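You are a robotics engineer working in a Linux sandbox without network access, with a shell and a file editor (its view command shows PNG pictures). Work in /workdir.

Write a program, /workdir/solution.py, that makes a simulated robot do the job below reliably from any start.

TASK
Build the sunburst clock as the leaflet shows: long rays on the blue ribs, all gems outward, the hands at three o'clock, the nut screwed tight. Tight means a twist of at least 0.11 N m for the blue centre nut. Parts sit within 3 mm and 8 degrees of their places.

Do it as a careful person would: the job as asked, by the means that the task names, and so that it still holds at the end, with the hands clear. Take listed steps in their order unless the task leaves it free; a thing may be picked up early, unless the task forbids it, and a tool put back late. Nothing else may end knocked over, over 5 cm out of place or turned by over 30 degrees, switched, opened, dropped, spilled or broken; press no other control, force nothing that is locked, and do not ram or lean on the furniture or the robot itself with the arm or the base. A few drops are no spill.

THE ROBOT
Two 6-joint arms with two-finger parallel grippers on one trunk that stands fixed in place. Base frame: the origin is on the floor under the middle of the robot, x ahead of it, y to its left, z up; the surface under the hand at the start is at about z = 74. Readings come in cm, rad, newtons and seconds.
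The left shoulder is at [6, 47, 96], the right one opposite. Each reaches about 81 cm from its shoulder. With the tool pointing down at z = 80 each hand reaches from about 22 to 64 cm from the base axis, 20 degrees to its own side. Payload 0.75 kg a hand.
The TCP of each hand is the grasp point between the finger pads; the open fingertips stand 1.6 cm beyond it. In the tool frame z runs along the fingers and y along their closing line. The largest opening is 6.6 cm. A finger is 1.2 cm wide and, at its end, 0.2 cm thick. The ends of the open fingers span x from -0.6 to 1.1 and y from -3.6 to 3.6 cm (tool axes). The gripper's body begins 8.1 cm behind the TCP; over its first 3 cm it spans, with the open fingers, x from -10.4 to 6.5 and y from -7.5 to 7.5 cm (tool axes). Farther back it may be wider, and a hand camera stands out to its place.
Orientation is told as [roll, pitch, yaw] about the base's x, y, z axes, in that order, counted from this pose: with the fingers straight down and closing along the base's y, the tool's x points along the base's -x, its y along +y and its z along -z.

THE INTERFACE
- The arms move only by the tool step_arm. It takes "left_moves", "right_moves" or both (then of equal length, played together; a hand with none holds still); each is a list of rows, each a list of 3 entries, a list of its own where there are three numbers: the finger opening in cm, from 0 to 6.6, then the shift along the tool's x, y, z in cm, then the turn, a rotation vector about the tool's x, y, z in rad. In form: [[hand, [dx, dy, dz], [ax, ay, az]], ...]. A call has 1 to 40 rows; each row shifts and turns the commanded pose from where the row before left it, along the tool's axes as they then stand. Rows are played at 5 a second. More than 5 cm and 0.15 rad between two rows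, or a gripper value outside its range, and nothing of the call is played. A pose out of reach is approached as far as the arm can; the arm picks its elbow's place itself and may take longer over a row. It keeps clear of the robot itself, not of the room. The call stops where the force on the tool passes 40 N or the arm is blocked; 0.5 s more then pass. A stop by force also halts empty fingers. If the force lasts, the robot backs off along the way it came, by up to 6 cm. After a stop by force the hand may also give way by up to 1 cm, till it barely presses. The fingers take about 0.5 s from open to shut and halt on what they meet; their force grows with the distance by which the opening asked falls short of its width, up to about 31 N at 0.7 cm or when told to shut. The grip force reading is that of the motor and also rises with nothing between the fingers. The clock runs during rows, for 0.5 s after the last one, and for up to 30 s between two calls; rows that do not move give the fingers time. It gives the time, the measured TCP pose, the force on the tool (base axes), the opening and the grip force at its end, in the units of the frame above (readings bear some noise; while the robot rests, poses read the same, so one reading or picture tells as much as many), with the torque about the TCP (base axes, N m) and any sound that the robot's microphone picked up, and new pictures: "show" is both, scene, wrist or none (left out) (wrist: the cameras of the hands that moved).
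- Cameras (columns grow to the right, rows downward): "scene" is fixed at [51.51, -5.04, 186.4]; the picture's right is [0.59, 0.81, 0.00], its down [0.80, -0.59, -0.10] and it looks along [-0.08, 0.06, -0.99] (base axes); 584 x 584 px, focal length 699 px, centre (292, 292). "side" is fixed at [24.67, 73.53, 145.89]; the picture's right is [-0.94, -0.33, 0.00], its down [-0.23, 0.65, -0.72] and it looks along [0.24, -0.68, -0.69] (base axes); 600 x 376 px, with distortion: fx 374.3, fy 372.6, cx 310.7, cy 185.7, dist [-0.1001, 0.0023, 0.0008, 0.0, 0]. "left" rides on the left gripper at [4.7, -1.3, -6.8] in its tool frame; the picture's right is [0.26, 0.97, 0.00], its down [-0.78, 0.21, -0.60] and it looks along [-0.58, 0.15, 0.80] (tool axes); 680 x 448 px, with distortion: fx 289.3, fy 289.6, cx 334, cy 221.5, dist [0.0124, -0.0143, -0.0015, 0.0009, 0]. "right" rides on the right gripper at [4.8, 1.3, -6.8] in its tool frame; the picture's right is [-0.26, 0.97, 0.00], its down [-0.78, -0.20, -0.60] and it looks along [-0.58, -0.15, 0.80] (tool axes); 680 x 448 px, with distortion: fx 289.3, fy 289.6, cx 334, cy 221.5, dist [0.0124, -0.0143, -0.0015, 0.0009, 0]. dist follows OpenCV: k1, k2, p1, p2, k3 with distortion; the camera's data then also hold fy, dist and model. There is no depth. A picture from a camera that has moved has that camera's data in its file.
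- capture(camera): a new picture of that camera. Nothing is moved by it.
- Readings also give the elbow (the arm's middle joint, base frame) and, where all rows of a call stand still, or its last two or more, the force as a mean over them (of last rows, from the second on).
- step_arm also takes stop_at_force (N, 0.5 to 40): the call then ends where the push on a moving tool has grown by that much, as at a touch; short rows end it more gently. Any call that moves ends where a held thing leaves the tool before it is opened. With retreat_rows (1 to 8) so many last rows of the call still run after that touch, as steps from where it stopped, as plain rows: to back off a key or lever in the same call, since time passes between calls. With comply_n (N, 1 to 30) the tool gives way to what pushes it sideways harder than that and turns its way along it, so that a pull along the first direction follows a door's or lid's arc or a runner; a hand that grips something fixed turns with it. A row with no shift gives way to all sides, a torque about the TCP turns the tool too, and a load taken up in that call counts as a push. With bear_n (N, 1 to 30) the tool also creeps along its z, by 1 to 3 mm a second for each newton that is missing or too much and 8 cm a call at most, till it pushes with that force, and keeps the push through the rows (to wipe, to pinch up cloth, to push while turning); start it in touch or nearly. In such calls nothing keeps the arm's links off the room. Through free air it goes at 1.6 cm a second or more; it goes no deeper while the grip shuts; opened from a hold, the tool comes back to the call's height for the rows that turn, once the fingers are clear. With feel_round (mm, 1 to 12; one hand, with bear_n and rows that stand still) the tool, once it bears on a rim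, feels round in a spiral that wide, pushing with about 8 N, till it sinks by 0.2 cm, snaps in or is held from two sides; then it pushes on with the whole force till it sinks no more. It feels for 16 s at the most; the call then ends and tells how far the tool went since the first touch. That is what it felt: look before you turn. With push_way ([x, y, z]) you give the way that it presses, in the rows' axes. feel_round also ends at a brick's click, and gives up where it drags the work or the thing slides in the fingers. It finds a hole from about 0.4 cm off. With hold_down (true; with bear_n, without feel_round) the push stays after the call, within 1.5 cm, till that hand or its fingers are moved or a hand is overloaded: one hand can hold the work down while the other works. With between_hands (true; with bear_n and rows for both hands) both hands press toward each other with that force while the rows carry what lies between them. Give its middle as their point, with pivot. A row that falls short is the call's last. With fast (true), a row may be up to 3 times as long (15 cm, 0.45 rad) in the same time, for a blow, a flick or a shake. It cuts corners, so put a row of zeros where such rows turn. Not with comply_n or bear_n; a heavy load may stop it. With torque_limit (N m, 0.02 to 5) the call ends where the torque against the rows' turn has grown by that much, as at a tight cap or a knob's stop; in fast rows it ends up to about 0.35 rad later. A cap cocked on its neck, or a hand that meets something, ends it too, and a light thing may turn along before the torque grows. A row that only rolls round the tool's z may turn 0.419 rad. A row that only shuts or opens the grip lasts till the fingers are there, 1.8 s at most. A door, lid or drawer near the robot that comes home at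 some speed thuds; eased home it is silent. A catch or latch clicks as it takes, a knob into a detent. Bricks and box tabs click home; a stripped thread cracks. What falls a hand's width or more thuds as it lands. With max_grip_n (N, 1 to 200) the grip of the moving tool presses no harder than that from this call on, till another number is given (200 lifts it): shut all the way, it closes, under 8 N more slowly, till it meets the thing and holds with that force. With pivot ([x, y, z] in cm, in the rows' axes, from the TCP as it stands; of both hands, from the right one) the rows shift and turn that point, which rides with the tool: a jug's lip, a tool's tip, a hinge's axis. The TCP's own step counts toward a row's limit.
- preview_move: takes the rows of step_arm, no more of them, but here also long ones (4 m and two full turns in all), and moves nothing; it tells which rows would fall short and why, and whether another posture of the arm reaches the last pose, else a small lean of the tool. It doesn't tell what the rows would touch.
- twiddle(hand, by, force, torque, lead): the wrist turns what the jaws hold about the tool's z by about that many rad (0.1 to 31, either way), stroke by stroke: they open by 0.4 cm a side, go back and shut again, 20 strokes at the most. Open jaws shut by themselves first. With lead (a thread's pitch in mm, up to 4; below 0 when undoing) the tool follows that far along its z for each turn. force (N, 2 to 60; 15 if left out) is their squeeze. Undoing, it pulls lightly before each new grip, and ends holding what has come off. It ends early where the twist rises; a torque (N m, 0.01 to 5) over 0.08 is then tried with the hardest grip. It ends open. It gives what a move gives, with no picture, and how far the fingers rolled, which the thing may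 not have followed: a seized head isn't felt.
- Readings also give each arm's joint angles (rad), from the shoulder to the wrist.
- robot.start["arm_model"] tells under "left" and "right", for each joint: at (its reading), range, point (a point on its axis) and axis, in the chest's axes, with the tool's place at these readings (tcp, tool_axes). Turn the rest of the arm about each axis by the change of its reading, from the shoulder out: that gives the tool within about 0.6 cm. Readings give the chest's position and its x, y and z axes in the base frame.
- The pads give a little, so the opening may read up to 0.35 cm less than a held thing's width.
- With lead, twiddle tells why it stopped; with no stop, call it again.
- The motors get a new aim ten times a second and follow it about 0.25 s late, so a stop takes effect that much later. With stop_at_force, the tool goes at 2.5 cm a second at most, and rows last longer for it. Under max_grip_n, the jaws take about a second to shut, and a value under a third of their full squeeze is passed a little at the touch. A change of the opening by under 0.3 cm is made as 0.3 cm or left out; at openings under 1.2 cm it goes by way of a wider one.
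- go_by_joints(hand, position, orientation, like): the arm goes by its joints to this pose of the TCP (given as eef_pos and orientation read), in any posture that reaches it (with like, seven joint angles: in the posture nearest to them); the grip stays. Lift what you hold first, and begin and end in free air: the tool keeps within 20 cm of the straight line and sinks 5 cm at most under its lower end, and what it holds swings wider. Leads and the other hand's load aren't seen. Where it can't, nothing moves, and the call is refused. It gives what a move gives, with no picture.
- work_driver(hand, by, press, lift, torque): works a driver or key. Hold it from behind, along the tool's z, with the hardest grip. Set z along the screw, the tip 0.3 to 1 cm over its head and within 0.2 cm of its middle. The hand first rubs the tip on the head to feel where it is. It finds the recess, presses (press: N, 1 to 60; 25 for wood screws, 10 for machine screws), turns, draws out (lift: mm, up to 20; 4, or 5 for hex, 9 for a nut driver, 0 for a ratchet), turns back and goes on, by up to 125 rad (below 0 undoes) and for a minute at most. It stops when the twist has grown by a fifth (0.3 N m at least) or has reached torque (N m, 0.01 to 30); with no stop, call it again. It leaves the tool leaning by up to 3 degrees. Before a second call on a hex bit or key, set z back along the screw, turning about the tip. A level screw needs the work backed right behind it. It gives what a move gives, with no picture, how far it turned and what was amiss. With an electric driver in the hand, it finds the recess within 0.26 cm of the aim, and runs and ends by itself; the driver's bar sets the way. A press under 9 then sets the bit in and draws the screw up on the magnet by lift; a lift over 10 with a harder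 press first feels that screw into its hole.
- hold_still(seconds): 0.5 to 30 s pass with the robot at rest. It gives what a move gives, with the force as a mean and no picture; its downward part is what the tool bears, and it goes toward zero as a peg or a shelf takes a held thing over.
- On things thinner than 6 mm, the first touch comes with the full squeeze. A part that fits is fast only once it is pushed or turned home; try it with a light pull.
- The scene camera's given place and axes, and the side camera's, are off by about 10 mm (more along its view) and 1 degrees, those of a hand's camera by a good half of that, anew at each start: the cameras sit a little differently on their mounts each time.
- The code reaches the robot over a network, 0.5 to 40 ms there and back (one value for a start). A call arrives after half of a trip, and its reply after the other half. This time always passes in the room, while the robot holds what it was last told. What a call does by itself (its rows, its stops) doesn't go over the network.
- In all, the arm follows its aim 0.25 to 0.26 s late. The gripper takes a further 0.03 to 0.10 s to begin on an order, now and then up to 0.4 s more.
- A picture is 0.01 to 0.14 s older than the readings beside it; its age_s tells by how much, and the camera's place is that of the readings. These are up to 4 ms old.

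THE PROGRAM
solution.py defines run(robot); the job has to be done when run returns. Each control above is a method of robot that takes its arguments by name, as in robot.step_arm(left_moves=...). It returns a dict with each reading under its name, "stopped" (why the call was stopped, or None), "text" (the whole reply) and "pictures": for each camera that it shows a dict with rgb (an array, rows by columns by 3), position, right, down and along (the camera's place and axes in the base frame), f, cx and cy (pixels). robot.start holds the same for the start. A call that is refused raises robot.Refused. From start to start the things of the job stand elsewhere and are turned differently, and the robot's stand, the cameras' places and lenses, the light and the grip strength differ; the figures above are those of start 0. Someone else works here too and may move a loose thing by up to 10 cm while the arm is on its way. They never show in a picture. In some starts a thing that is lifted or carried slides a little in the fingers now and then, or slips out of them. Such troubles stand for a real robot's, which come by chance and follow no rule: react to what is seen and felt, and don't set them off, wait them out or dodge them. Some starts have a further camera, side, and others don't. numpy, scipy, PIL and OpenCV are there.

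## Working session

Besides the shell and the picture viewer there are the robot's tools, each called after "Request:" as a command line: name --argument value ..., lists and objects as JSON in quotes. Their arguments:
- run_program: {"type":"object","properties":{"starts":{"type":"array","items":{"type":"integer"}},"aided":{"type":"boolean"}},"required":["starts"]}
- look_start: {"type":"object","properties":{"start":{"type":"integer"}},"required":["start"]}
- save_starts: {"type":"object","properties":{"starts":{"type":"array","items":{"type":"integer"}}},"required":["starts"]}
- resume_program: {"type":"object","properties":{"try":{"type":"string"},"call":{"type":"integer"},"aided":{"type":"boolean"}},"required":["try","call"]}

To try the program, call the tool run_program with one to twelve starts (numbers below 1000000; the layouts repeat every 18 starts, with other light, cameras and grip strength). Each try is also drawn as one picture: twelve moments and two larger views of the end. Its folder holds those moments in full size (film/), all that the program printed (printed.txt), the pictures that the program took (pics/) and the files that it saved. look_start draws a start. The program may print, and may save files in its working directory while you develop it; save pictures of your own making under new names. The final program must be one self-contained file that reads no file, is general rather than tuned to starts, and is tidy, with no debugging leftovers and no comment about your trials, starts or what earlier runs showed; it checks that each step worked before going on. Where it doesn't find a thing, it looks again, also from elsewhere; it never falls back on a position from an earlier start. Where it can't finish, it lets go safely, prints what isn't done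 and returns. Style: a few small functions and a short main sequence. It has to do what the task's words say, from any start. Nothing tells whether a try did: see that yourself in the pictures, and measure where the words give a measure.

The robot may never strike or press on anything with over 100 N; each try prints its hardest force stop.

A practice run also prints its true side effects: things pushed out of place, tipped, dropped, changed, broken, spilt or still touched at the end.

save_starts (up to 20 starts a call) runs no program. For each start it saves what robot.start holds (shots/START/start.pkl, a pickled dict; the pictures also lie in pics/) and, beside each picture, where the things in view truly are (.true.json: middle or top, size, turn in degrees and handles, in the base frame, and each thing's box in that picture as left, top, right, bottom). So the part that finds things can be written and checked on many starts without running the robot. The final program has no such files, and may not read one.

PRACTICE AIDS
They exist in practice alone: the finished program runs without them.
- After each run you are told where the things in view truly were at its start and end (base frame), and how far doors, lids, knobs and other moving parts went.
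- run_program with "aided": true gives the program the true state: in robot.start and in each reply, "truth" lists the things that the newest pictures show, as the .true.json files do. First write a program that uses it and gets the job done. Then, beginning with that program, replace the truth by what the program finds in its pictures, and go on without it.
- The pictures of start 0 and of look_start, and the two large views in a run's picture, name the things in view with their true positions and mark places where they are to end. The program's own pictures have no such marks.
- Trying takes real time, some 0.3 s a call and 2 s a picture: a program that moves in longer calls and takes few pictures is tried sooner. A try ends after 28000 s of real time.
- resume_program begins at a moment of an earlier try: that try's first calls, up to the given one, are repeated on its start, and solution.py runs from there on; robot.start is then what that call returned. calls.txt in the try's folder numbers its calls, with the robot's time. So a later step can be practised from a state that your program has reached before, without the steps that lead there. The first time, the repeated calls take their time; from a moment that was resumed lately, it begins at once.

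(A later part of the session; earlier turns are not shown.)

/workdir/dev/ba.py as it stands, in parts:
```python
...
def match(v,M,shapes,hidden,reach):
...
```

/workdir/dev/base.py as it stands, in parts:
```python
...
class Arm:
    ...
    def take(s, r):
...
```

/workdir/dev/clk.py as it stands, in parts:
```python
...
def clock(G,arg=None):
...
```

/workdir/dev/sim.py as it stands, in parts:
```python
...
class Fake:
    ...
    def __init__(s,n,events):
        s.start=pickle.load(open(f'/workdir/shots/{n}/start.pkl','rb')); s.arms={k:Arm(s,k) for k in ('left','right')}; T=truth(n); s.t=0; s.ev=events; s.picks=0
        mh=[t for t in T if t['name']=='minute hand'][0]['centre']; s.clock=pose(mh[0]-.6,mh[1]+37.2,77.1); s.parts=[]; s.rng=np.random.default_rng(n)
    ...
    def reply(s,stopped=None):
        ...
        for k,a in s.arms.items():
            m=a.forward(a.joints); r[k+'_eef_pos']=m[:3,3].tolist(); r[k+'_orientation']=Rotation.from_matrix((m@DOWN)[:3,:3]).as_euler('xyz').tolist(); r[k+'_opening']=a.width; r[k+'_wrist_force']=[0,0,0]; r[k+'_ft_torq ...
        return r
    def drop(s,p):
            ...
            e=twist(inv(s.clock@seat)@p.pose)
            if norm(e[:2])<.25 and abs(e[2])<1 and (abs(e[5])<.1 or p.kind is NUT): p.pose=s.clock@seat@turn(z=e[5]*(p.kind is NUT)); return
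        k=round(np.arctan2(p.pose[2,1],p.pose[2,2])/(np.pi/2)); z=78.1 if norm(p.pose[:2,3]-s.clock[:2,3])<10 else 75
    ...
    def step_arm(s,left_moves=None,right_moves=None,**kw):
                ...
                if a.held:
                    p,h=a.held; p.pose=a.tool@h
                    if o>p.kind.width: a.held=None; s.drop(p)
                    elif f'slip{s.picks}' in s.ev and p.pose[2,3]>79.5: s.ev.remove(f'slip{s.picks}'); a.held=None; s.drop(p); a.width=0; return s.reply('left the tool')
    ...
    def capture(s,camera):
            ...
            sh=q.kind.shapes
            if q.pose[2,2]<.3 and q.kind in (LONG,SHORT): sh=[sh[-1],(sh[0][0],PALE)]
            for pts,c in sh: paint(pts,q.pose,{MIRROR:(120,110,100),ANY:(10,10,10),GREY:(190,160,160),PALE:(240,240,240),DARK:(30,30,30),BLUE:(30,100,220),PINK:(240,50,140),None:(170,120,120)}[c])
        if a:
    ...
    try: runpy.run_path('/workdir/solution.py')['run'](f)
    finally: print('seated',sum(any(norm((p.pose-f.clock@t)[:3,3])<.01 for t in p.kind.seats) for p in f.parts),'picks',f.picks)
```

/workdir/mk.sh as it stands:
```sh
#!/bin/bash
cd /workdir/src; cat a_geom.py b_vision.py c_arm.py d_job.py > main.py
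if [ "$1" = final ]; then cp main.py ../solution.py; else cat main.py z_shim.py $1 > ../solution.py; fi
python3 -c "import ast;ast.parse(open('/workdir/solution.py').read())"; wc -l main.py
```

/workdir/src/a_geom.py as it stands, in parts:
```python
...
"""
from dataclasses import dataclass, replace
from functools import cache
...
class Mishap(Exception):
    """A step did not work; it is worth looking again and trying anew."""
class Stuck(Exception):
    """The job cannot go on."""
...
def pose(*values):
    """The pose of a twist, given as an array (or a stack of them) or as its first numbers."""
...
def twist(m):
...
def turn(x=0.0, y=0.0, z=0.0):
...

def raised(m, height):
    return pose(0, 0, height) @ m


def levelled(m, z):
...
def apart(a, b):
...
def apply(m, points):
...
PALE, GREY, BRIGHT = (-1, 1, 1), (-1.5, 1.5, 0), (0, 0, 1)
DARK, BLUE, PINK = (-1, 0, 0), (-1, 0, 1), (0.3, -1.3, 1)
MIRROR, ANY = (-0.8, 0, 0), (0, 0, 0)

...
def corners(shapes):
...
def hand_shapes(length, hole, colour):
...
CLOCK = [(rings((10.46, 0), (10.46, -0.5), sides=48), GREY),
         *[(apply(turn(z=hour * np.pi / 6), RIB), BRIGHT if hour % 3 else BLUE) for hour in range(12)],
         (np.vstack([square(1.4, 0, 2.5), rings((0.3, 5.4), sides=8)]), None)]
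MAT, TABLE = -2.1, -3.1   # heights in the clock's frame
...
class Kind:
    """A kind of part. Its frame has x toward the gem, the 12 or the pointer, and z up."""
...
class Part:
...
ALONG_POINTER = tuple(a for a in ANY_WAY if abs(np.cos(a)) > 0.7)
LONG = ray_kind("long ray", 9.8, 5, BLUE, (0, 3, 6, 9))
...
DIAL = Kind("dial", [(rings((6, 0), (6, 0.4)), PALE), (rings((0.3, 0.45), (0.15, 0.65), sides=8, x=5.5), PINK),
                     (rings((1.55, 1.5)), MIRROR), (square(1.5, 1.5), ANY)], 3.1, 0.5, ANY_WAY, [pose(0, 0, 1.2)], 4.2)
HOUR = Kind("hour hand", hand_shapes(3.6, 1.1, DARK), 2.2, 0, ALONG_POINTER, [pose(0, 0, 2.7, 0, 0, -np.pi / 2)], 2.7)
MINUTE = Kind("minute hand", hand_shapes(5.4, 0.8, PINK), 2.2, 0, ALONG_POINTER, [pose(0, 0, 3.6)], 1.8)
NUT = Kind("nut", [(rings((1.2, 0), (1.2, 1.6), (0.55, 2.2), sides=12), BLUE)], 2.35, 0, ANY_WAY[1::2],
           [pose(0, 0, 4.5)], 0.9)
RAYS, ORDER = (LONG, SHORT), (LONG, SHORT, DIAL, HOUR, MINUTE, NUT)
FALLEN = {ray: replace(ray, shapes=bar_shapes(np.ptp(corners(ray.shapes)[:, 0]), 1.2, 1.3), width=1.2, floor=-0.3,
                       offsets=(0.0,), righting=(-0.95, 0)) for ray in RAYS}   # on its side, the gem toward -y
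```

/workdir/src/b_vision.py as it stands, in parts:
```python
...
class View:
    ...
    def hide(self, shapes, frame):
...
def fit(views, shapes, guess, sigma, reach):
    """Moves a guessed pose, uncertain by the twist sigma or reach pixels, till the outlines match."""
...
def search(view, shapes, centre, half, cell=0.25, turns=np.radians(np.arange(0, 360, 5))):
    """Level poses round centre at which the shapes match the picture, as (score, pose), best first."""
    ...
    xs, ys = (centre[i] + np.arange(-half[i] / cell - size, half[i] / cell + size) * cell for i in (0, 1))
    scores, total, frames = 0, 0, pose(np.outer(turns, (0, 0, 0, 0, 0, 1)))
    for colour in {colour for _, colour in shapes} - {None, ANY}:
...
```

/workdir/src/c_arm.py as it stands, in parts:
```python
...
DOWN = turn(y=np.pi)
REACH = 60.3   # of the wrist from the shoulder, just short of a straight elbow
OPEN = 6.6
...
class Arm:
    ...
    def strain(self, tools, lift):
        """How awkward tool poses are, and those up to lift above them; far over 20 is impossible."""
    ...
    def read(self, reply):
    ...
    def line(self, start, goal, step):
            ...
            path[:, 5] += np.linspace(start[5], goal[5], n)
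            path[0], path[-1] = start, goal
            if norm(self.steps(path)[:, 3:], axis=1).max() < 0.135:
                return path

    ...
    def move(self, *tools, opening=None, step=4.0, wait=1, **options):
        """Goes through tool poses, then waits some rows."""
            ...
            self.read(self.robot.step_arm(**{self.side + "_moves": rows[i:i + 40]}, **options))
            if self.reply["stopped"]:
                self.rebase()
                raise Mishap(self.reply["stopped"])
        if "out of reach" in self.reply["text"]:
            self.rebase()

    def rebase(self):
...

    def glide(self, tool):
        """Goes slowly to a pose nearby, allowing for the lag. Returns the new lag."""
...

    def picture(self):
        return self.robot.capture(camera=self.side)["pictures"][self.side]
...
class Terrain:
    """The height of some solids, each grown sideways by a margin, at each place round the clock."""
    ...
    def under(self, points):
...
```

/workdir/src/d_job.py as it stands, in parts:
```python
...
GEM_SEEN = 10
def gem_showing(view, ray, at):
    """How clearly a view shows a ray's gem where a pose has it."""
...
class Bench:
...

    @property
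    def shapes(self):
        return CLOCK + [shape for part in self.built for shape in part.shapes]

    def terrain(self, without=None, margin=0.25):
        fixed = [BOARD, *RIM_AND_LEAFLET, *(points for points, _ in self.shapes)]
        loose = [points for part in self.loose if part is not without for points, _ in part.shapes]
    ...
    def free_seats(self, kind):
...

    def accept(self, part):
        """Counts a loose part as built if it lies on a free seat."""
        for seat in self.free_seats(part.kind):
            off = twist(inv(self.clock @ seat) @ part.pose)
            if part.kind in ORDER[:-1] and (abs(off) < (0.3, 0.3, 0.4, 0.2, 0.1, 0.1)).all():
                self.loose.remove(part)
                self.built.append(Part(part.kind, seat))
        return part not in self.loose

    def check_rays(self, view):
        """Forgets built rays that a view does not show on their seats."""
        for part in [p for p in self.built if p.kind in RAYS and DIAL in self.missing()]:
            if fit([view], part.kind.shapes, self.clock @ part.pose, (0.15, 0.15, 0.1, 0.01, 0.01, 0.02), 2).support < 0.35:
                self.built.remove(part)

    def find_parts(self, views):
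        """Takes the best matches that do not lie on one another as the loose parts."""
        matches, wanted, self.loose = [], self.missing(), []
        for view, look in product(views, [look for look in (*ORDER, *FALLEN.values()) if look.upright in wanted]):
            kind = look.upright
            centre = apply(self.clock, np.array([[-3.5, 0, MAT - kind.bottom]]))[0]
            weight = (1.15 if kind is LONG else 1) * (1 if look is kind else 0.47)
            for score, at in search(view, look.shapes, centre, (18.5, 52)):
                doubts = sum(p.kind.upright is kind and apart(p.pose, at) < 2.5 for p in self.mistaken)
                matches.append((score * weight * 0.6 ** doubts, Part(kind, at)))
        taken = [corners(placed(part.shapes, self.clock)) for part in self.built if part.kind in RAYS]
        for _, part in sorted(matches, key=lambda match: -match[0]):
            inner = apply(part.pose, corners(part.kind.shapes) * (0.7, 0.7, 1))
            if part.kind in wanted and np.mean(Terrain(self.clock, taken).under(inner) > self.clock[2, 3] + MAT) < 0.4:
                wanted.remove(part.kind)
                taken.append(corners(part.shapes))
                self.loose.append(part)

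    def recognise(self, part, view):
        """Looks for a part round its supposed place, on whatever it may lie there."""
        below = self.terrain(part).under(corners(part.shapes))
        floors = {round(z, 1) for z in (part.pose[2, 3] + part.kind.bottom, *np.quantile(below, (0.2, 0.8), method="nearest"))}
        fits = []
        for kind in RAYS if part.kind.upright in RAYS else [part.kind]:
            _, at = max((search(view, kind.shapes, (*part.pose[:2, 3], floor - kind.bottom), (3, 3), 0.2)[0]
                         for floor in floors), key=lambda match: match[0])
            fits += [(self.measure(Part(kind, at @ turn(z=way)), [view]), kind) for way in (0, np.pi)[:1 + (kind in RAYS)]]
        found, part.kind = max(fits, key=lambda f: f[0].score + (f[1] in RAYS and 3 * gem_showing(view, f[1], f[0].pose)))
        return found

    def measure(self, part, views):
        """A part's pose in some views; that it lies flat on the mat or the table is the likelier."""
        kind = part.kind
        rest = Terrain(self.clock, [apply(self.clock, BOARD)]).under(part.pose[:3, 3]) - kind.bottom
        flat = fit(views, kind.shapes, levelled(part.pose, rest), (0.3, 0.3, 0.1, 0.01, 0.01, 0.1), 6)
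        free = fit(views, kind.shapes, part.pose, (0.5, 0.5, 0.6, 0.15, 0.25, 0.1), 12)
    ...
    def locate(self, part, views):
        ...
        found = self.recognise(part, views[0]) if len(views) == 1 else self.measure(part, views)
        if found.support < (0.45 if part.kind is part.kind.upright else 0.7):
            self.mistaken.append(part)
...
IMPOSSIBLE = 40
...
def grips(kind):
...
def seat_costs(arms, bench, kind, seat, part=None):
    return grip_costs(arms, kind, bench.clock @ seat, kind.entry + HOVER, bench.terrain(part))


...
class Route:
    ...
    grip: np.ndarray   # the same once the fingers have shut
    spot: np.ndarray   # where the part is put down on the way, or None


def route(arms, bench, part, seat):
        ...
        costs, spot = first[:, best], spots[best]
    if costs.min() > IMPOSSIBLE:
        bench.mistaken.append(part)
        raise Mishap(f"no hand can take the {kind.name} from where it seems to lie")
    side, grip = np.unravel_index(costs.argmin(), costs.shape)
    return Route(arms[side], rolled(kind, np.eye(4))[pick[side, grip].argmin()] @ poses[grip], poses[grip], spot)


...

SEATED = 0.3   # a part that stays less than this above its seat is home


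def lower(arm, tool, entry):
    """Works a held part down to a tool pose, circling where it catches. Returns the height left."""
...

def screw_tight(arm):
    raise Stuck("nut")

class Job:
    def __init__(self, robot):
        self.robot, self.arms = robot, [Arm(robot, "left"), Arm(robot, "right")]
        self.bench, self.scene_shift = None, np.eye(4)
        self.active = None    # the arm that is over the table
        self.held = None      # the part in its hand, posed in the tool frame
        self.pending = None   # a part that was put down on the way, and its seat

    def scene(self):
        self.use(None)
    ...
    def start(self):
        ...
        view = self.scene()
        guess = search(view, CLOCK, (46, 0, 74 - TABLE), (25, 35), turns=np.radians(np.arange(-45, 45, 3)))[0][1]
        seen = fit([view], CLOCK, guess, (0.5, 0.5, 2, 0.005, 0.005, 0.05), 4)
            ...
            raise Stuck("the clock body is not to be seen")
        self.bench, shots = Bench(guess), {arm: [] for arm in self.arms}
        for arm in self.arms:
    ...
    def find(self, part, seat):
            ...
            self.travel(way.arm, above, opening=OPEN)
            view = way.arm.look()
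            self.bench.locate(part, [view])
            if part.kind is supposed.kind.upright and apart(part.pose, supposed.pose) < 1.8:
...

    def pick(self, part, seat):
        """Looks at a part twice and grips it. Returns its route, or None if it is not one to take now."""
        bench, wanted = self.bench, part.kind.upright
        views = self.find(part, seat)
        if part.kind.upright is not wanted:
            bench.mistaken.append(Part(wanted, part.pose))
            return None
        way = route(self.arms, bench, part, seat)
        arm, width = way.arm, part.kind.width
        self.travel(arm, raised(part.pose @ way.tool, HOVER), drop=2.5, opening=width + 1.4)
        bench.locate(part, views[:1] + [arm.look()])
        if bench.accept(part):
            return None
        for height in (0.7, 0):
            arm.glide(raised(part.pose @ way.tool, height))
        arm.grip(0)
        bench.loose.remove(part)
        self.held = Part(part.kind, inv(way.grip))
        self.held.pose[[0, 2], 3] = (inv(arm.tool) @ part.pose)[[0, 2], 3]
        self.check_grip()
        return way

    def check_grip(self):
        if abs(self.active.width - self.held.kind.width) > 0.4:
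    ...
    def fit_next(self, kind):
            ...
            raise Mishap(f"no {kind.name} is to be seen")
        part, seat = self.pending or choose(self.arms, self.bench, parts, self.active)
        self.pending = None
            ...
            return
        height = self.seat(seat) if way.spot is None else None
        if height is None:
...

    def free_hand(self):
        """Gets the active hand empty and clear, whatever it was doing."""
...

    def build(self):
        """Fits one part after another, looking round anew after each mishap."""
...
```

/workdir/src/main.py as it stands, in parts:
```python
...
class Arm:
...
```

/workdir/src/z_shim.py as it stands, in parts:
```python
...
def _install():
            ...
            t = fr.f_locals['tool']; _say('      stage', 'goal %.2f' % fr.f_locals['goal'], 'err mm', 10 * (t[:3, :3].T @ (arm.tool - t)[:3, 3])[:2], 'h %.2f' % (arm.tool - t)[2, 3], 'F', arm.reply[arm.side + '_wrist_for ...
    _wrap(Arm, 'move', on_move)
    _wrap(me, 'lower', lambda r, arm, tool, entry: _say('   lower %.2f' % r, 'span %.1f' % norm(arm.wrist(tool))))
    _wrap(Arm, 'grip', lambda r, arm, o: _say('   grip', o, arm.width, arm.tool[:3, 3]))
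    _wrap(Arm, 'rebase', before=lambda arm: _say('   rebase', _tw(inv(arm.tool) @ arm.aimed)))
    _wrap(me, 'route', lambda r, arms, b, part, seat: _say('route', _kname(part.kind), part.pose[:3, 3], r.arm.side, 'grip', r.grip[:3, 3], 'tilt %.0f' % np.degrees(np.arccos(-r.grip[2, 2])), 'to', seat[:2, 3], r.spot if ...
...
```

```bash
cd /workdir; cat > dev/ed.py <<'E'
class Ed:
    def __init__(s,p): s.p='/workdir/src/'+p; s.t=open(s.p).read()
    def rep(s,a,b):
        assert s.t.count(a)==1,(s.t.count(a),a); s.t=s.t.replace(a,b)
    def between(s,a,b,new):
        assert s.t.count(a)==1,(s.t.count(a),a); i=s.t.index(a); j=s.t.index(b,i) if b else len(s.t); s.t=s.t[:i]+new+s.t[j:]
    def __enter__(s): return s
    def __exit__(s,e,*a):
        if not e: open(s.p,'w').write(s.t)
E
cd dev; python3 - <<'E'
from ed import Ed
with Ed('a_geom.py') as e:
    e.rep("""DARK, BLUE, PINK = (-1, 0, 0), (-1, 0, 1), (0.3, -1.3, 1)
MIRROR, ANY = (-0.8, 0, 0), (0, 0, 0)""","""DARK, BLUE, PINK = (-1, 0, 0), (-1, 0, 1), (0.3, -1.3, 1)
GLOSSY_BLACK, MIRROR, ANY = (-1.8, 1.2, 0.2), (-0.8, 0, 0), (0, 0, 0)""")
    e.rep("""HOUR = Kind("hour hand", hand_shapes(3.6, 1.1, DARK), 2.2, 0, ALONG_POINTER, [pose(0, 0, 2.7, 0, 0, -np.pi / 2)], 2.7)""",
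          """HOUR = Kind("hour hand", hand_shapes(3.6, 1.1, GLOSSY_BLACK), 2.2, 0, ALONG_POINTER,
            [pose(0, 0, 2.7, 0, 0, -np.pi / 2)], 2.7)""")
    e.rep("[pose(0, 0, 4.5)], 0.9)","[pose(0, 0, 5.0)], 0.3)   # its seat is where its thread starts")
    e.rep("""def raised(m, height):""","""def spins(angles):
    return pose(np.outer(angles, (0, 0, 0, 0, 0, 1)))


def raised(m, height):""")
with Ed('b_vision.py') as e:
    e.rep("0, 0, pose(np.outer(turns, (0, 0, 0, 0, 0, 1)))","0, 0, spins(turns)")
with Ed('c_arm.py') as e:
    e.rep("REACH = 60.3   # of the wrist from the shoulder, just short of a straight elbow",
          "REACH = 60.1   # of the wrist from the shoulder, just short of a straight elbow\nBEND = 2.15    # the most that the wrist bends")
    e.rep("""            path[0], path[-1] = start, goal
""","""            path[0], path[-1] = start, goal
            path[1:, 4] = np.minimum(path[1:, 4], BEND)
""")
    e.rep("""            if self.reply["stopped"]:
                self.rebase()
                raise Mishap(self.reply["stopped"])
        if "out of reach" in self.reply["text"]:
            self.rebase()
""","""            if self.reply["stopped"] or "out of reach" in self.reply["text"]:
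                self.rebase()
                raise Mishap(self.reply["stopped"] or "a pose is out of reach")
""")
    e.rep("""    def glide(self, tool):""","""    @property
    def torque(self):
        \"\"\"The torque against the tool's clockwise turn.\"\"\"
        return -self.tool[:3, 2] @ self.reply[self.side + "_ft_torque"]

    def glide(self, tool):""")
with Ed('d_job.py') as e:
    e.between("    def accept(self, part):","    def check_rays",'''    def accept(self, part):
        """Counts a loose part as built if it lies on a free seat."""
        limits = (0.4, 0.4, 0.8, 0.2, 0.2, np.inf) if part.kind is NUT else (0.3, 0.3, 0.4, 0.2, 0.1, 0.15)
        for seat in self.free_seats(part.kind.upright):
            if part.kind in ORDER and (abs(twist(inv(self.clock @ seat) @ part.pose)) < limits).all():
                self.loose.remove(part)
                self.built.append(Part(part.kind, seat))
        return part not in self.loose

    def bare_rays(self):
        """The built rays, as long as the dial does not cover them."""
        return [part for part in self.built if DIAL in self.missing()]

    def blank(self, view):
        """Takes the built rays out of a view, lest they pass for loose ones."""
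        for part in self.bare_rays():
            view.hide([(corners(part.kind.shapes) * (1.05, 1.3, 1), None)], self.clock @ part.pose)
        return view

''')
    e.rep("for part in [p for p in self.built if p.kind in RAYS and DIAL in self.missing()]:","for part in self.bare_rays():")
    e.between("    def find_parts(self, views):","    def measure(",'''    def find_parts(self, views):
        """Takes the best matches that do not lie on one another as the loose parts."""
        matches, wanted, self.loose = [], self.missing(), []
        for view, look in product(map(self.blank, views), [k for k in (*ORDER, *FALLEN.values()) if k.upright in wanted]):
            kind = look.upright
            centre = apply(self.clock, np.array([[-3.5, 0, MAT - kind.bottom]]))[0]
            weight = (1.15 if kind is LONG else 1) * (1 if look is kind else 0.5)
            for score, at in search(view, look.shapes, centre, (18.5, 52)):
                doubts = sum(p.kind.upright is kind and apart(p.pose, at) < 2.5 for p in self.mistaken)
                matches.append((score * weight * 0.75 ** doubts, Part(kind, at)))
        ground, taken = self.terrain(), []
        for _, part in sorted(matches, key=lambda match: -match[0]):
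            inner = apply(part.pose, corners(part.kind.shapes) * (0.7, 0.7, 1))
            if part.kind in wanted and np.mean(Terrain(self.clock, taken).under(inner) > self.clock[2, 3] + MAT) < 0.4:
                wanted.remove(part.kind)
                taken.append(corners(part.shapes))
                self.loose.append(Part(part.kind, levelled(part.pose, np.median(ground.under(inner)) - part.kind.bottom)))

    def recognise(self, part, view):
        """Looks for a part round its supposed place, on whatever it may lie there."""
        below = self.terrain(part).under(corners(part.shapes))
        floors = {round(z, 1) for z in (part.pose[2, 3] + part.kind.bottom, *np.quantile(below, (0.2, 0.8), method="nearest"))}

        def best_match(kind):
            return max((search(view, kind.shapes, (*part.pose[:2, 3], floor - kind.bottom), (3, 3), 0.2)[0]
                        for floor in floors), key=lambda match: match[0])[1]

        if part.kind.upright not in RAYS:
            return self.measure(Part(part.kind, best_match(part.kind)), [view])
        fits = [(self.measure(Part(ray, at), [view]), ray) for ray in RAYS if self.free_seats(ray)
                for look in (ray, FALLEN[ray]) for at in best_match(look) @ spins([0, np.pi])]
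        found, part.kind = max(fits, key=lambda f: f[0].score + 3 * max(gem_showing(view, f[1], f[0].pose), GEM_SEEN))
        return found

''')
    e.rep("(0.45 if part.kind is part.kind.upright else 0.7)","(0.4 if part.kind is part.kind.upright else 0.6)")
    e.rep("""    return grip_costs(arms, kind, bench.clock @ seat, kind.entry + HOVER, bench.terrain(part))
""","""    places = bench.clock @ seat @ spins((-0.6, 0.6) if kind is NUT else [0])
    return np.max([grip_costs(arms, kind, at, kind.entry + HOVER, bench.terrain(part)) for at in places], 0)
""")
    e.rep("""    spot: np.ndarray   # where the part is put down on the way, or None
""","""    spot: np.ndarray   # where the part is put down on the way, or None
    cost: float
""")
    e.rep("""    if costs.min() > IMPOSSIBLE:
        bench.mistaken.append(part)
        raise Mishap(f"no hand can take the {kind.name} from where it seems to lie")
""","")
    e.rep("""    return Route(arms[side], rolled(kind, np.eye(4))[pick[side, grip].argmin()] @ poses[grip], poses[grip], spot)
""","""    roll = turn(x=kind.rolls[pick[side, grip].argmin()])
    return Route(arms[side], roll @ poses[grip], poses[grip], spot, costs.min())


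def stroke(arm, axis, grip):
    \"\"\"The longest run of turns, clockwise about an upright axis, that an arm can make with a grip.\"\"\"
    turns = spins(np.radians(np.arange(360, -360, -15)))
    runs = np.split(turns, np.flatnonzero(arm.strain(axis @ turns @ grip, 1) > 8))
    return max((run[1:20] for run in runs), key=len)
""")
    e.between("def screw_tight(arm):","class Job:",'''def screw(arm, axis, turns):
    """Makes a stroke with the held nut, keeping the push on it. Tells whether it came tight."""
    push, grip = pose(*(arm.aimed - arm.tool)[:3, 3]), inv(axis @ turns[0]) @ arm.tool
    try:
        arm.move(*push @ axis @ turns[1:] @ grip, torque_limit=0.12)
    except Mishap:
        for _ in range(10):
            arm.move(axis @ turn(z=-0.04) @ inv(axis) @ arm.aimed, wait=2)
            if arm.torque > TIGHT:
                return True
    return False


''')
    e.rep("""SEATED = 0.3   # a part that stays less than this above its seat is home
""","""SEATED = 0.3   # a part that stays less than this above its seat is home
THREAD = 0.5   # how far the nut goes down on its thread
TIGHT = 0.2    # N m as the wrist reads it, which is up to 0.05 more than the nut gets
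""")
    e.rep("""        self.pending = None   # a part that was put down on the way, and its seat
""","""        self.pending = None   # a part that was put down on the way, and its seat
        self.tight = False
""")
    e.rep("""            view = way.arm.look()
            self.bench.locate(part, [view])""","""            view = self.bench.blank(way.arm.look())
            self.bench.locate(part, [view])""")
    e.between("    def pick(self, part, seat):","    def check_grip",'''    def pick(self, part, seat):
        """Looks at a part twice and grips it. Returns its route, or None if it is on its seat already."""
        bench, wanted = self.bench, part.kind.upright
        views = self.find(part, seat)
        if bench.accept(part):
            return None
        way = route(self.arms, bench, part, seat)
        if part.kind.upright is not wanted or way.cost > IMPOSSIBLE:
            bench.mistaken.append(Part(wanted, part.pose))
            raise Mishap(f"no {wanted.name} can be taken from there")
        arm = way.arm
        self.travel(arm, raised(part.pose @ way.tool, HOVER), drop=2.5, opening=part.kind.width + 1.4)
        bench.locate(part, views[:1] + [arm.look()])
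        if bench.accept(part):
            return None
        arm.take(part.pose @ way.tool)
        bench.loose.remove(part)
        self.held = Part(part.kind, inv(way.grip))
        self.held.pose[[0, 2], 3] = (inv(arm.tool) @ part.pose)[[0, 2], 3]
        self.check_grip()
        return way

''')
    e.between("        height = self.seat(seat) if way.spot is None else None","    def free_hand",'''        turns = stroke(way.arm, self.bench.clock @ seat, way.grip) if kind is NUT and way.spot is None else [np.eye(4)]
        height = self.seat(seat @ turns[0]) if way.spot is None else None
        if height is None:
            self.pending = self.put_down(way.spot), seat
            return
        if kind is NUT:
            way.arm.move(raised(way.arm.aimed, -0.4))
            screw(way.arm, pose(*(way.arm.tool @ self.held.pose)[:3, 3]), turns)
        part = self.let_go()
        found = fit([way.arm.look()], kind.shapes, self.bench.clock @ seat, (0.3, 0.3, 0.15, 0.03, 0.08, 0.08), 10)
        part.pose = found.pose
        if height > SEATED or found.support < 0.4 or not self.bench.accept(part):
            self.pending = part, seat

    def tighten(self):
        """Screws the nut down stroke by stroke, till it is both tight and low."""
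        axis, poses = self.bench.clock @ NUT.seats[0], grips(NUT)[0][:7]
        arms = sorted(self.arms, key=lambda arm: arm is not self.active)
        arm, grip = max(product(arms, poses), key=lambda choice: len(stroke(choice[0], axis, choice[1])))
        turns = stroke(arm, axis, grip)
        for _ in range(200 // len(turns)):
            self.travel(arm, raised(axis @ turns[0] @ grip, HOVER), margin=0.5, opening=NUT.width + 1.2)
            arm.take(axis @ turns[0] @ grip)
            if abs(arm.width - NUT.width) > 0.4:
                self.bench.built.pop()
                raise Mishap("the nut has come off the post")
            tight = screw(arm, axis, turns)
            arm.grip(NUT.width + 1.2)
            if tight:
                arm.move(raised(arm.aimed, 4), step=2.5, wait=2)
                found = fit([arm.look()], NUT.shapes, raised(axis, -THREAD / 2), (0.2, 0.2, 0.4, 0.02, 0.02, 0.3), 10)
                self.tight = (axis - found.pose)[2, 3] > THREAD / 2
                return

''')
    e.between("    def build(self):",None,'''    def steps_left(self):
        return [f"fit the {kind.name}" for kind in self.bench.missing()] + ["tighten the nut"] * (not self.tight)

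    def build(self):
        """Does one step after another, looking round anew after each mishap."""
        fewest, vain_rounds, upset = len(self.steps_left()), 0, False
        while self.steps_left():
            try:
                if upset:
                    self.free_hand()
                    self.survey(closely=vain_rounds % 4 == 3)
                missing, upset = self.bench.missing(), False
                self.fit_next(missing[0]) if missing else self.tighten()
            except Mishap:
                upset = True
            left = len(self.steps_left())
            vain_rounds, fewest = (vain_rounds + 1) * (left >= fewest), min(left, fewest)
            if vain_rounds > 10:
                raise Stuck("a step fails again and again")

    def withdraw(self):
        """Lets go of whatever is held and takes the hands clear."""
        for _ in range(3):
            with suppress(Mishap, self.robot.Refused):
                self.free_hand()
                return self.use(None)


def run(robot):
    job = Job(robot)
    try:
        job.start()
        job.build()
    except (Stuck, Mishap, robot.Refused) as reason:
        print(f"Stopped because {reason}. Not done:", ", ".join(job.steps_left()))
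    job.withdraw()
''')
    e.rep("self.bench, self.scene_shift = None, np.eye(4)","self.bench, self.scene_shift = Bench(pose(46, 0, 74 - TABLE)), np.eye(4)")
    e.rep("search(view, CLOCK, (46, 0, 74 - TABLE), (25, 35),","search(view, CLOCK, self.bench.clock[:3, 3], (25, 35),")
    e.rep("self.bench, shots = Bench(guess), {arm: [] for arm in self.arms}","self.bench.clock, shots = guess, {arm: [] for arm in self.arms}")
    e.rep("""        part, seat = self.pending or choose(""","""        if kind is DIAL and not self.pending:
            self.bench.check_rays(self.scene())
        if self.bench.missing()[0] is not kind:
            raise Mishap("a ray has left its seat")
        part, seat = self.pending or choose(""")
with Ed('c_arm.py') as e:
    e.rep("""    def picture(self):""","""    def take(self, tool):
        for height in (0.7, 0):
            self.glide(raised(tool, height))
        self.grip(0)

    def picture(self):""")
with Ed('a_geom.py') as e:
    e.rep("from dataclasses","from contextlib import suppress\nfrom dataclasses")
with Ed('z_shim.py') as e:
    e.rep("    _wrap(Arm, 'rebase',","""    _wrap(me, 'screw', lambda r, arm, axis, turns: _say('   screw', r, len(turns), 'torque %.2f' % arm.torque, 'nut', (inv(axis) @ arm.tool @ pose(0, 0, 1.8))[:3, 3], 'w', arm.width, 'tilt %.0f' % np.degrees(np.arccos(-arm.tool[2, 2]))))
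    _wrap(Job, 'tighten', lambda r, job: _say('TIGHT', job.tight), before=lambda job: _rec(what='state', **_state(job)))
    _wrap(Arm, 'rebase',""")
    e.rep("""    _wrap(Arm, 'move', on_move)""","""        if fr.f_code.co_name == 'screw': _say('      turn', 'j6 %.2f/%.2f' % (arm.joints[5], arm.aim[5]), 'torque %.2f' % arm.torque)
    _wrap(Arm, 'move', on_move)""")
E
cd ..; ./mk.sh; cd dev; timeout 560 python3 sim.py 3; grep -E "BUILT|PUT|MISHAP|STUCK|screw|TIGHT|Trace|Error" /tmp/sim3/trace.txt | cut -c1-150 | tail -40
```

```text
1083 main.py
seated 0 picks 0
Traceback (most recent call last):
KeyError: (-1.8, 1.2, 0.2)Traceback (most recent call last):
  File "/workdir/dev/sim.py", line 74, in <module>
    try: runpy.run_path('/workdir/solution.py')['run'](f)
         ~~~~~~~~~~~~~~~~~~~~~~~~~~~~~~~~~~~~~~~~~~~~~^^^
  File "/workdir/solution.py", line 1176, in run
    try: _run(_L)
         ~~~~^^^^
  File "/workdir/solution.py", line 1079, in run
    job.start()
    ~~~~~~~~~^^
  File "/workdir/solution.py", line 838, in start
    view = self.scene()
  File "/workdir/solution.py", line 831, in scene
    picture = self.robot.capture(camera="scene")["pictures"]["scene"]
              ~~~~~~~~~~~~~~~~~~^^^^^^^^^^^^^^^^
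  File "/workdir/solution.py", line 1104, in call
    r = getattr(s.robot, name)(**kw); s.put(name, kw, r); return r
  File "/workdir/dev/sim.py", line 67, in capture
    for pts,c in sh: paint(pts,q.pose,{MIRROR:(120,110,100),ANY:(10,10,10),GREY:(190,160,160),PALE:(240,240,240),DARK:(30,30,30),BLUE:(30,100,220),PINK:(240,50,140),None:(170,120,120)}[c])
                                      ~~~~~~~~~~~~~~~~~~~~~~~~~~~~~~~~~~~~~~~~~~~~~~~~~~~~~~~~~~~~~~~~~~~~~~~~~~~~~~~~~~~~~~~~~~~~~~~~~~~~~~~~~~~~~~~~~~~~~~~~~~~~~~~~~~~~~~~~~~~~~~~~~~^^^
KeyError: (-1.8, 1.2, 0.2)
```

```bash
cd /workdir/dev; python3 - <<'E'
s=open('sim.py').read()
s=s.replace("{MIRROR:(120,110,100),","{GLOSSY_BLACK:(30,30,30),MIRROR:(120,110,100),")
s=s.replace("s.ev=events;","s.ev=events; s.screwed=0;")
s=s.replace("r[k+'_ft_torque']=[0,0,0]","r[k+'_ft_torque']=[0,0,max(s.screwed-39,0)]")
s=s.replace("p.pose=s.clock@seat@turn(z=e[5]*(p.kind is NUT)); return","p.pose=s.clock@seat@pose(0,0,-s.screwed/78*(p.kind is NUT),0,0,e[5]*(p.kind is NUT)); return")
s=s.replace("""                    p,h=a.held; p.pose=a.tool@h
""","""                    p,h=a.held; old=p.pose; p.pose=a.tool@h
                    if p.kind is NUT and apart(p.pose,raised(s.clock,5))<.9:
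                        s.screwed-=twist(inv(old)@p.pose)[5]
                        if s.screwed>39 and 'torque_limit' in kw: a.cmd=a.forward(a.joints); return s.reply('torque grew')
""")
s=s.replace("if q.pose[2,2]<.3 and q.kind in (LONG,SHORT): sh=[sh[-1],(sh[0][0],PALE)]","if q.pose[2,2]<.3 and q.kind in (LONG,SHORT):\n                top=apply(inv(q.pose),place[None,:3,3])[0,2]>.6; side=sh[0][0][apply(q.pose,sh[0][0])[:,2]>q.pose[2,3]]; sh=[sh[0],(side,PALE),*sh[1:]] if top else [sh[-1],sh[0],(side,PALE)]")
s=s.replace("'picks',f.picks)","'picks',f.picks,'screwed',f.screwed)")
open('sim.py','w').write(s)
E
(timeout 570 python3 sim.py 7 > /tmp/o7 2>&1 &) ; timeout 570 python3 sim.py 3; cat /tmp/o7; grep -E "BUILT|PUT|MISHAP|STUCK|screw|TIGHT|Trace|Error" /tmp/sim3/trace.txt | cut -c1-150 | tail -36
```

```text
Stopped because a step fails again and again. Not done: fit the nut, tighten the nut
cpu 116 sim 1126.1000000000947 calls 577
seated 15 picks 55 screwed 37.65364304334805
[344 634s] BUILT nut 16
[349 644s]    screw False 7 torque 0.00 nut [0.19 0.02 0.07] w 2.25 tilt 19
[355 656s]    screw False 7 torque 0.00 nut [0.32 0.12 0.05] w 2.25 tilt 19
[361 669s]    screw False 7 torque 0.00 nut [ 0.34 -0.02  0.07] w 2.25 tilt 19
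[367 681s]    screw False 7 torque 0.00 nut [0.27 0.09 0.05] w 2.25 tilt 19
[373 693s]    screw False 7 torque 0.00 nut [ 0.25  0.07 -0.04] w 2.25 tilt 19
[379 705s]    screw False 7 torque 0.00 nut [ 0.24 -0.02  0.04] w 2.25 tilt 19
[385 717s]    screw False 7 torque 0.00 nut [0.29 0.15 0.15] w 2.25 tilt 19
[391 730s]    screw False 7 torque 0.00 nut [ 0.33 -0.01  0.04] w 2.25 tilt 19
[397 742s]    screw False 7 torque 0.00 nut [ 0.26 -0.03  0.  ] w 2.25 tilt 19
[403 754s]    screw False 7 torque 0.00 nut [0.41 0.04 0.16] w 2.25 tilt 19
[409 766s]    screw False 7 torque 0.00 nut [ 0.24 -0.01  0.01] w 2.25 tilt 19
[415 778s]    screw False 7 torque 0.00 nut [ 0.26 -0.03  0.01] w 2.25 tilt 19
[421 791s]    screw False 7 torque 0.00 nut [0.34 0.07 0.02] w 2.25 tilt 19
[427 803s]    screw False 7 torque 0.00 nut [0.22 0.23 0.1 ] w 2.25 tilt 19
[433 815s]    screw False 7 torque 0.00 nut [0.39 0.15 0.03] w 2.25 tilt 19
[439 827s]    screw False 7 torque 0.00 nut [0.27 0.05 0.04] w 2.25 tilt 19
[445 839s]    screw False 7 torque 0.00 nut [ 0.41 -0.08  0.25] w 2.25 tilt 19
[451 852s]    screw False 7 torque 0.00 nut [ 0.46 -0.    0.2 ] w 2.25 tilt 19
[457 864s]    screw False 7 torque 0.00 nut [0.29 0.19 0.21] w 2.25 tilt 19
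[463 876s]    screw False 7 torque 0.00 nut [0.44 0.   0.29] w 2.25 tilt 19
[469 888s]    screw False 7 torque 0.00 nut [0.32 0.03 0.11] w 2.25 tilt 19
[475 900s]    screw False 7 torque 0.00 nut [0.42 0.02 0.14] w 2.25 tilt 19
[481 913s]    screw False 7 torque 0.00 nut [0.5  0.15 0.45] w 2.25 tilt 19
[486 921s] MISHAP the nut has come off the post
[492 936s] MISHAP the nut is not where it was
[498 951s] MISHAP the nut is not where it was
[518 992s] MISHAP the nut is not where it was
[524 1007s] MISHAP the nut is not where it was
[530 1021s] MISHAP the nut is not where it was
[536 1036s] MISHAP the nut is not where it was
[555 1074s] MISHAP the nut is not where it was
[561 1089s] MISHAP the nut is not where it was
[567 1104s] MISHAP the nut is not where it was
[573 1118s] MISHAP the nut is not where it was
[573 1118s] STUCK a step fails again and again/workdir/solution.py:1167: RuntimeWarning: invalid value encountered in arccos
  _wrap(me, 'route', lambda r, arms, b, part, seat: _say('route', _kname(part.kind), part.pose[:3, 3], r.arm.side, 'grip', r.grip[:3, 3], 'tilt %.0f' % np.degrees(np.arccos(-r.grip[2, 2])), 'to', seat[:2, 3], r.spot if r.spot is None else _tw(r.spot)))
```

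```bash
cd /workdir; sed -i "s/np.degrees(np.arccos(-r.grip\[2, 2\]))/np.degrees(np.arccos(min(1, -r.grip[2, 2])))/" src/z_shim.py; cat /tmp/o7; grep -E "BUILT|PUT|MISHAP|STUCK|TIGHT|Trace|Error" /tmp/sim7/trace.txt | cut -c1-100 | head -40; cat > /tmp/x_hub.py <<'E'
DIAL.seats[0] = pose(0, 0, 0.78); DIAL.entry += 0.42
HOUR.seats[0] = pose(0, 0, 2.6, 0, 0, -np.pi / 2); HOUR.entry += 0.1
MINUTE.seats[0] = pose(0, 0, 3.5); MINUTE.entry += 0.1
Bench.missing = lambda self: [kind for kind in ORDER[2:] for _ in self.free_seats(kind)]
_withdraw = Job.withdraw
def withdraw(job):
    if job.tight:
        with suppress(Mishap):
            arm = job.active; axis = job.bench.clock @ NUT.seats[0]
            grip = max(grips(NUT)[0][:7], key=lambda g: len(stroke(arm, axis, g))); turns = stroke(arm, axis, grip)
            job.travel(arm, raised(axis @ turns[0] @ grip, HOVER), margin=0.5, opening=NUT.width + 1.2); arm.take(axis @ turns[0] @ grip)
            for _ in range(25):
                arm.move(axis @ turn(z=-0.06) @ inv(axis) @ arm.aimed, wait=2)
                _say('OVER', 'j6 %.2f/%.2f' % (arm.joints[5], arm.aim[5]), 'torque %.2f' % arm.torque)
    _withdraw(job)
Job.withdraw = withdraw
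E
./mk.sh /tmp/x_hub.py
```

```text
Stopped because a step fails again and again. Not done: fit the long ray, fit the short ray, fit the short ray, fit the short ray, fit the short ray, fit the short ray, fit the short ray, fit the short ray, fit the short ray, fit the dial, fit the hour hand, fit the minute hand, fit the nut, tighten the nut
cpu 131 sim 452.3999999999855 calls 216
seated 3 picks 5 screwed 0
[48 96s] BUILT long ray 1
[63 120s] BUILT long ray 2
[78 148s] PUT DOWN long ray [50.59 11.71 75.63]
[84 162s] MISHAP the long ray is not where it was
[101 191s] PUT DOWN long ray [ 33.1  -18.3   75.63]
[117 219s] BUILT long ray 3
[124 239s] MISHAP the long ray is not where it was
[130 254s] MISHAP the long ray is not where it was
[136 269s] MISHAP the long ray is not where it was
[156 311s] MISHAP the short ray is not where it was
[162 327s] MISHAP the long ray is not where it was
[168 342s] MISHAP the long ray is not where it was
[174 356s] MISHAP the short ray is not where it was
[194 399s] MISHAP the short ray is not where it was
[200 415s] MISHAP the long ray is not where it was
[206 429s] MISHAP the short ray is not where it was
[212 444s] MISHAP the short ray is not where it was
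[212 444s] STUCK a step fails again and again
1083 main.py
```

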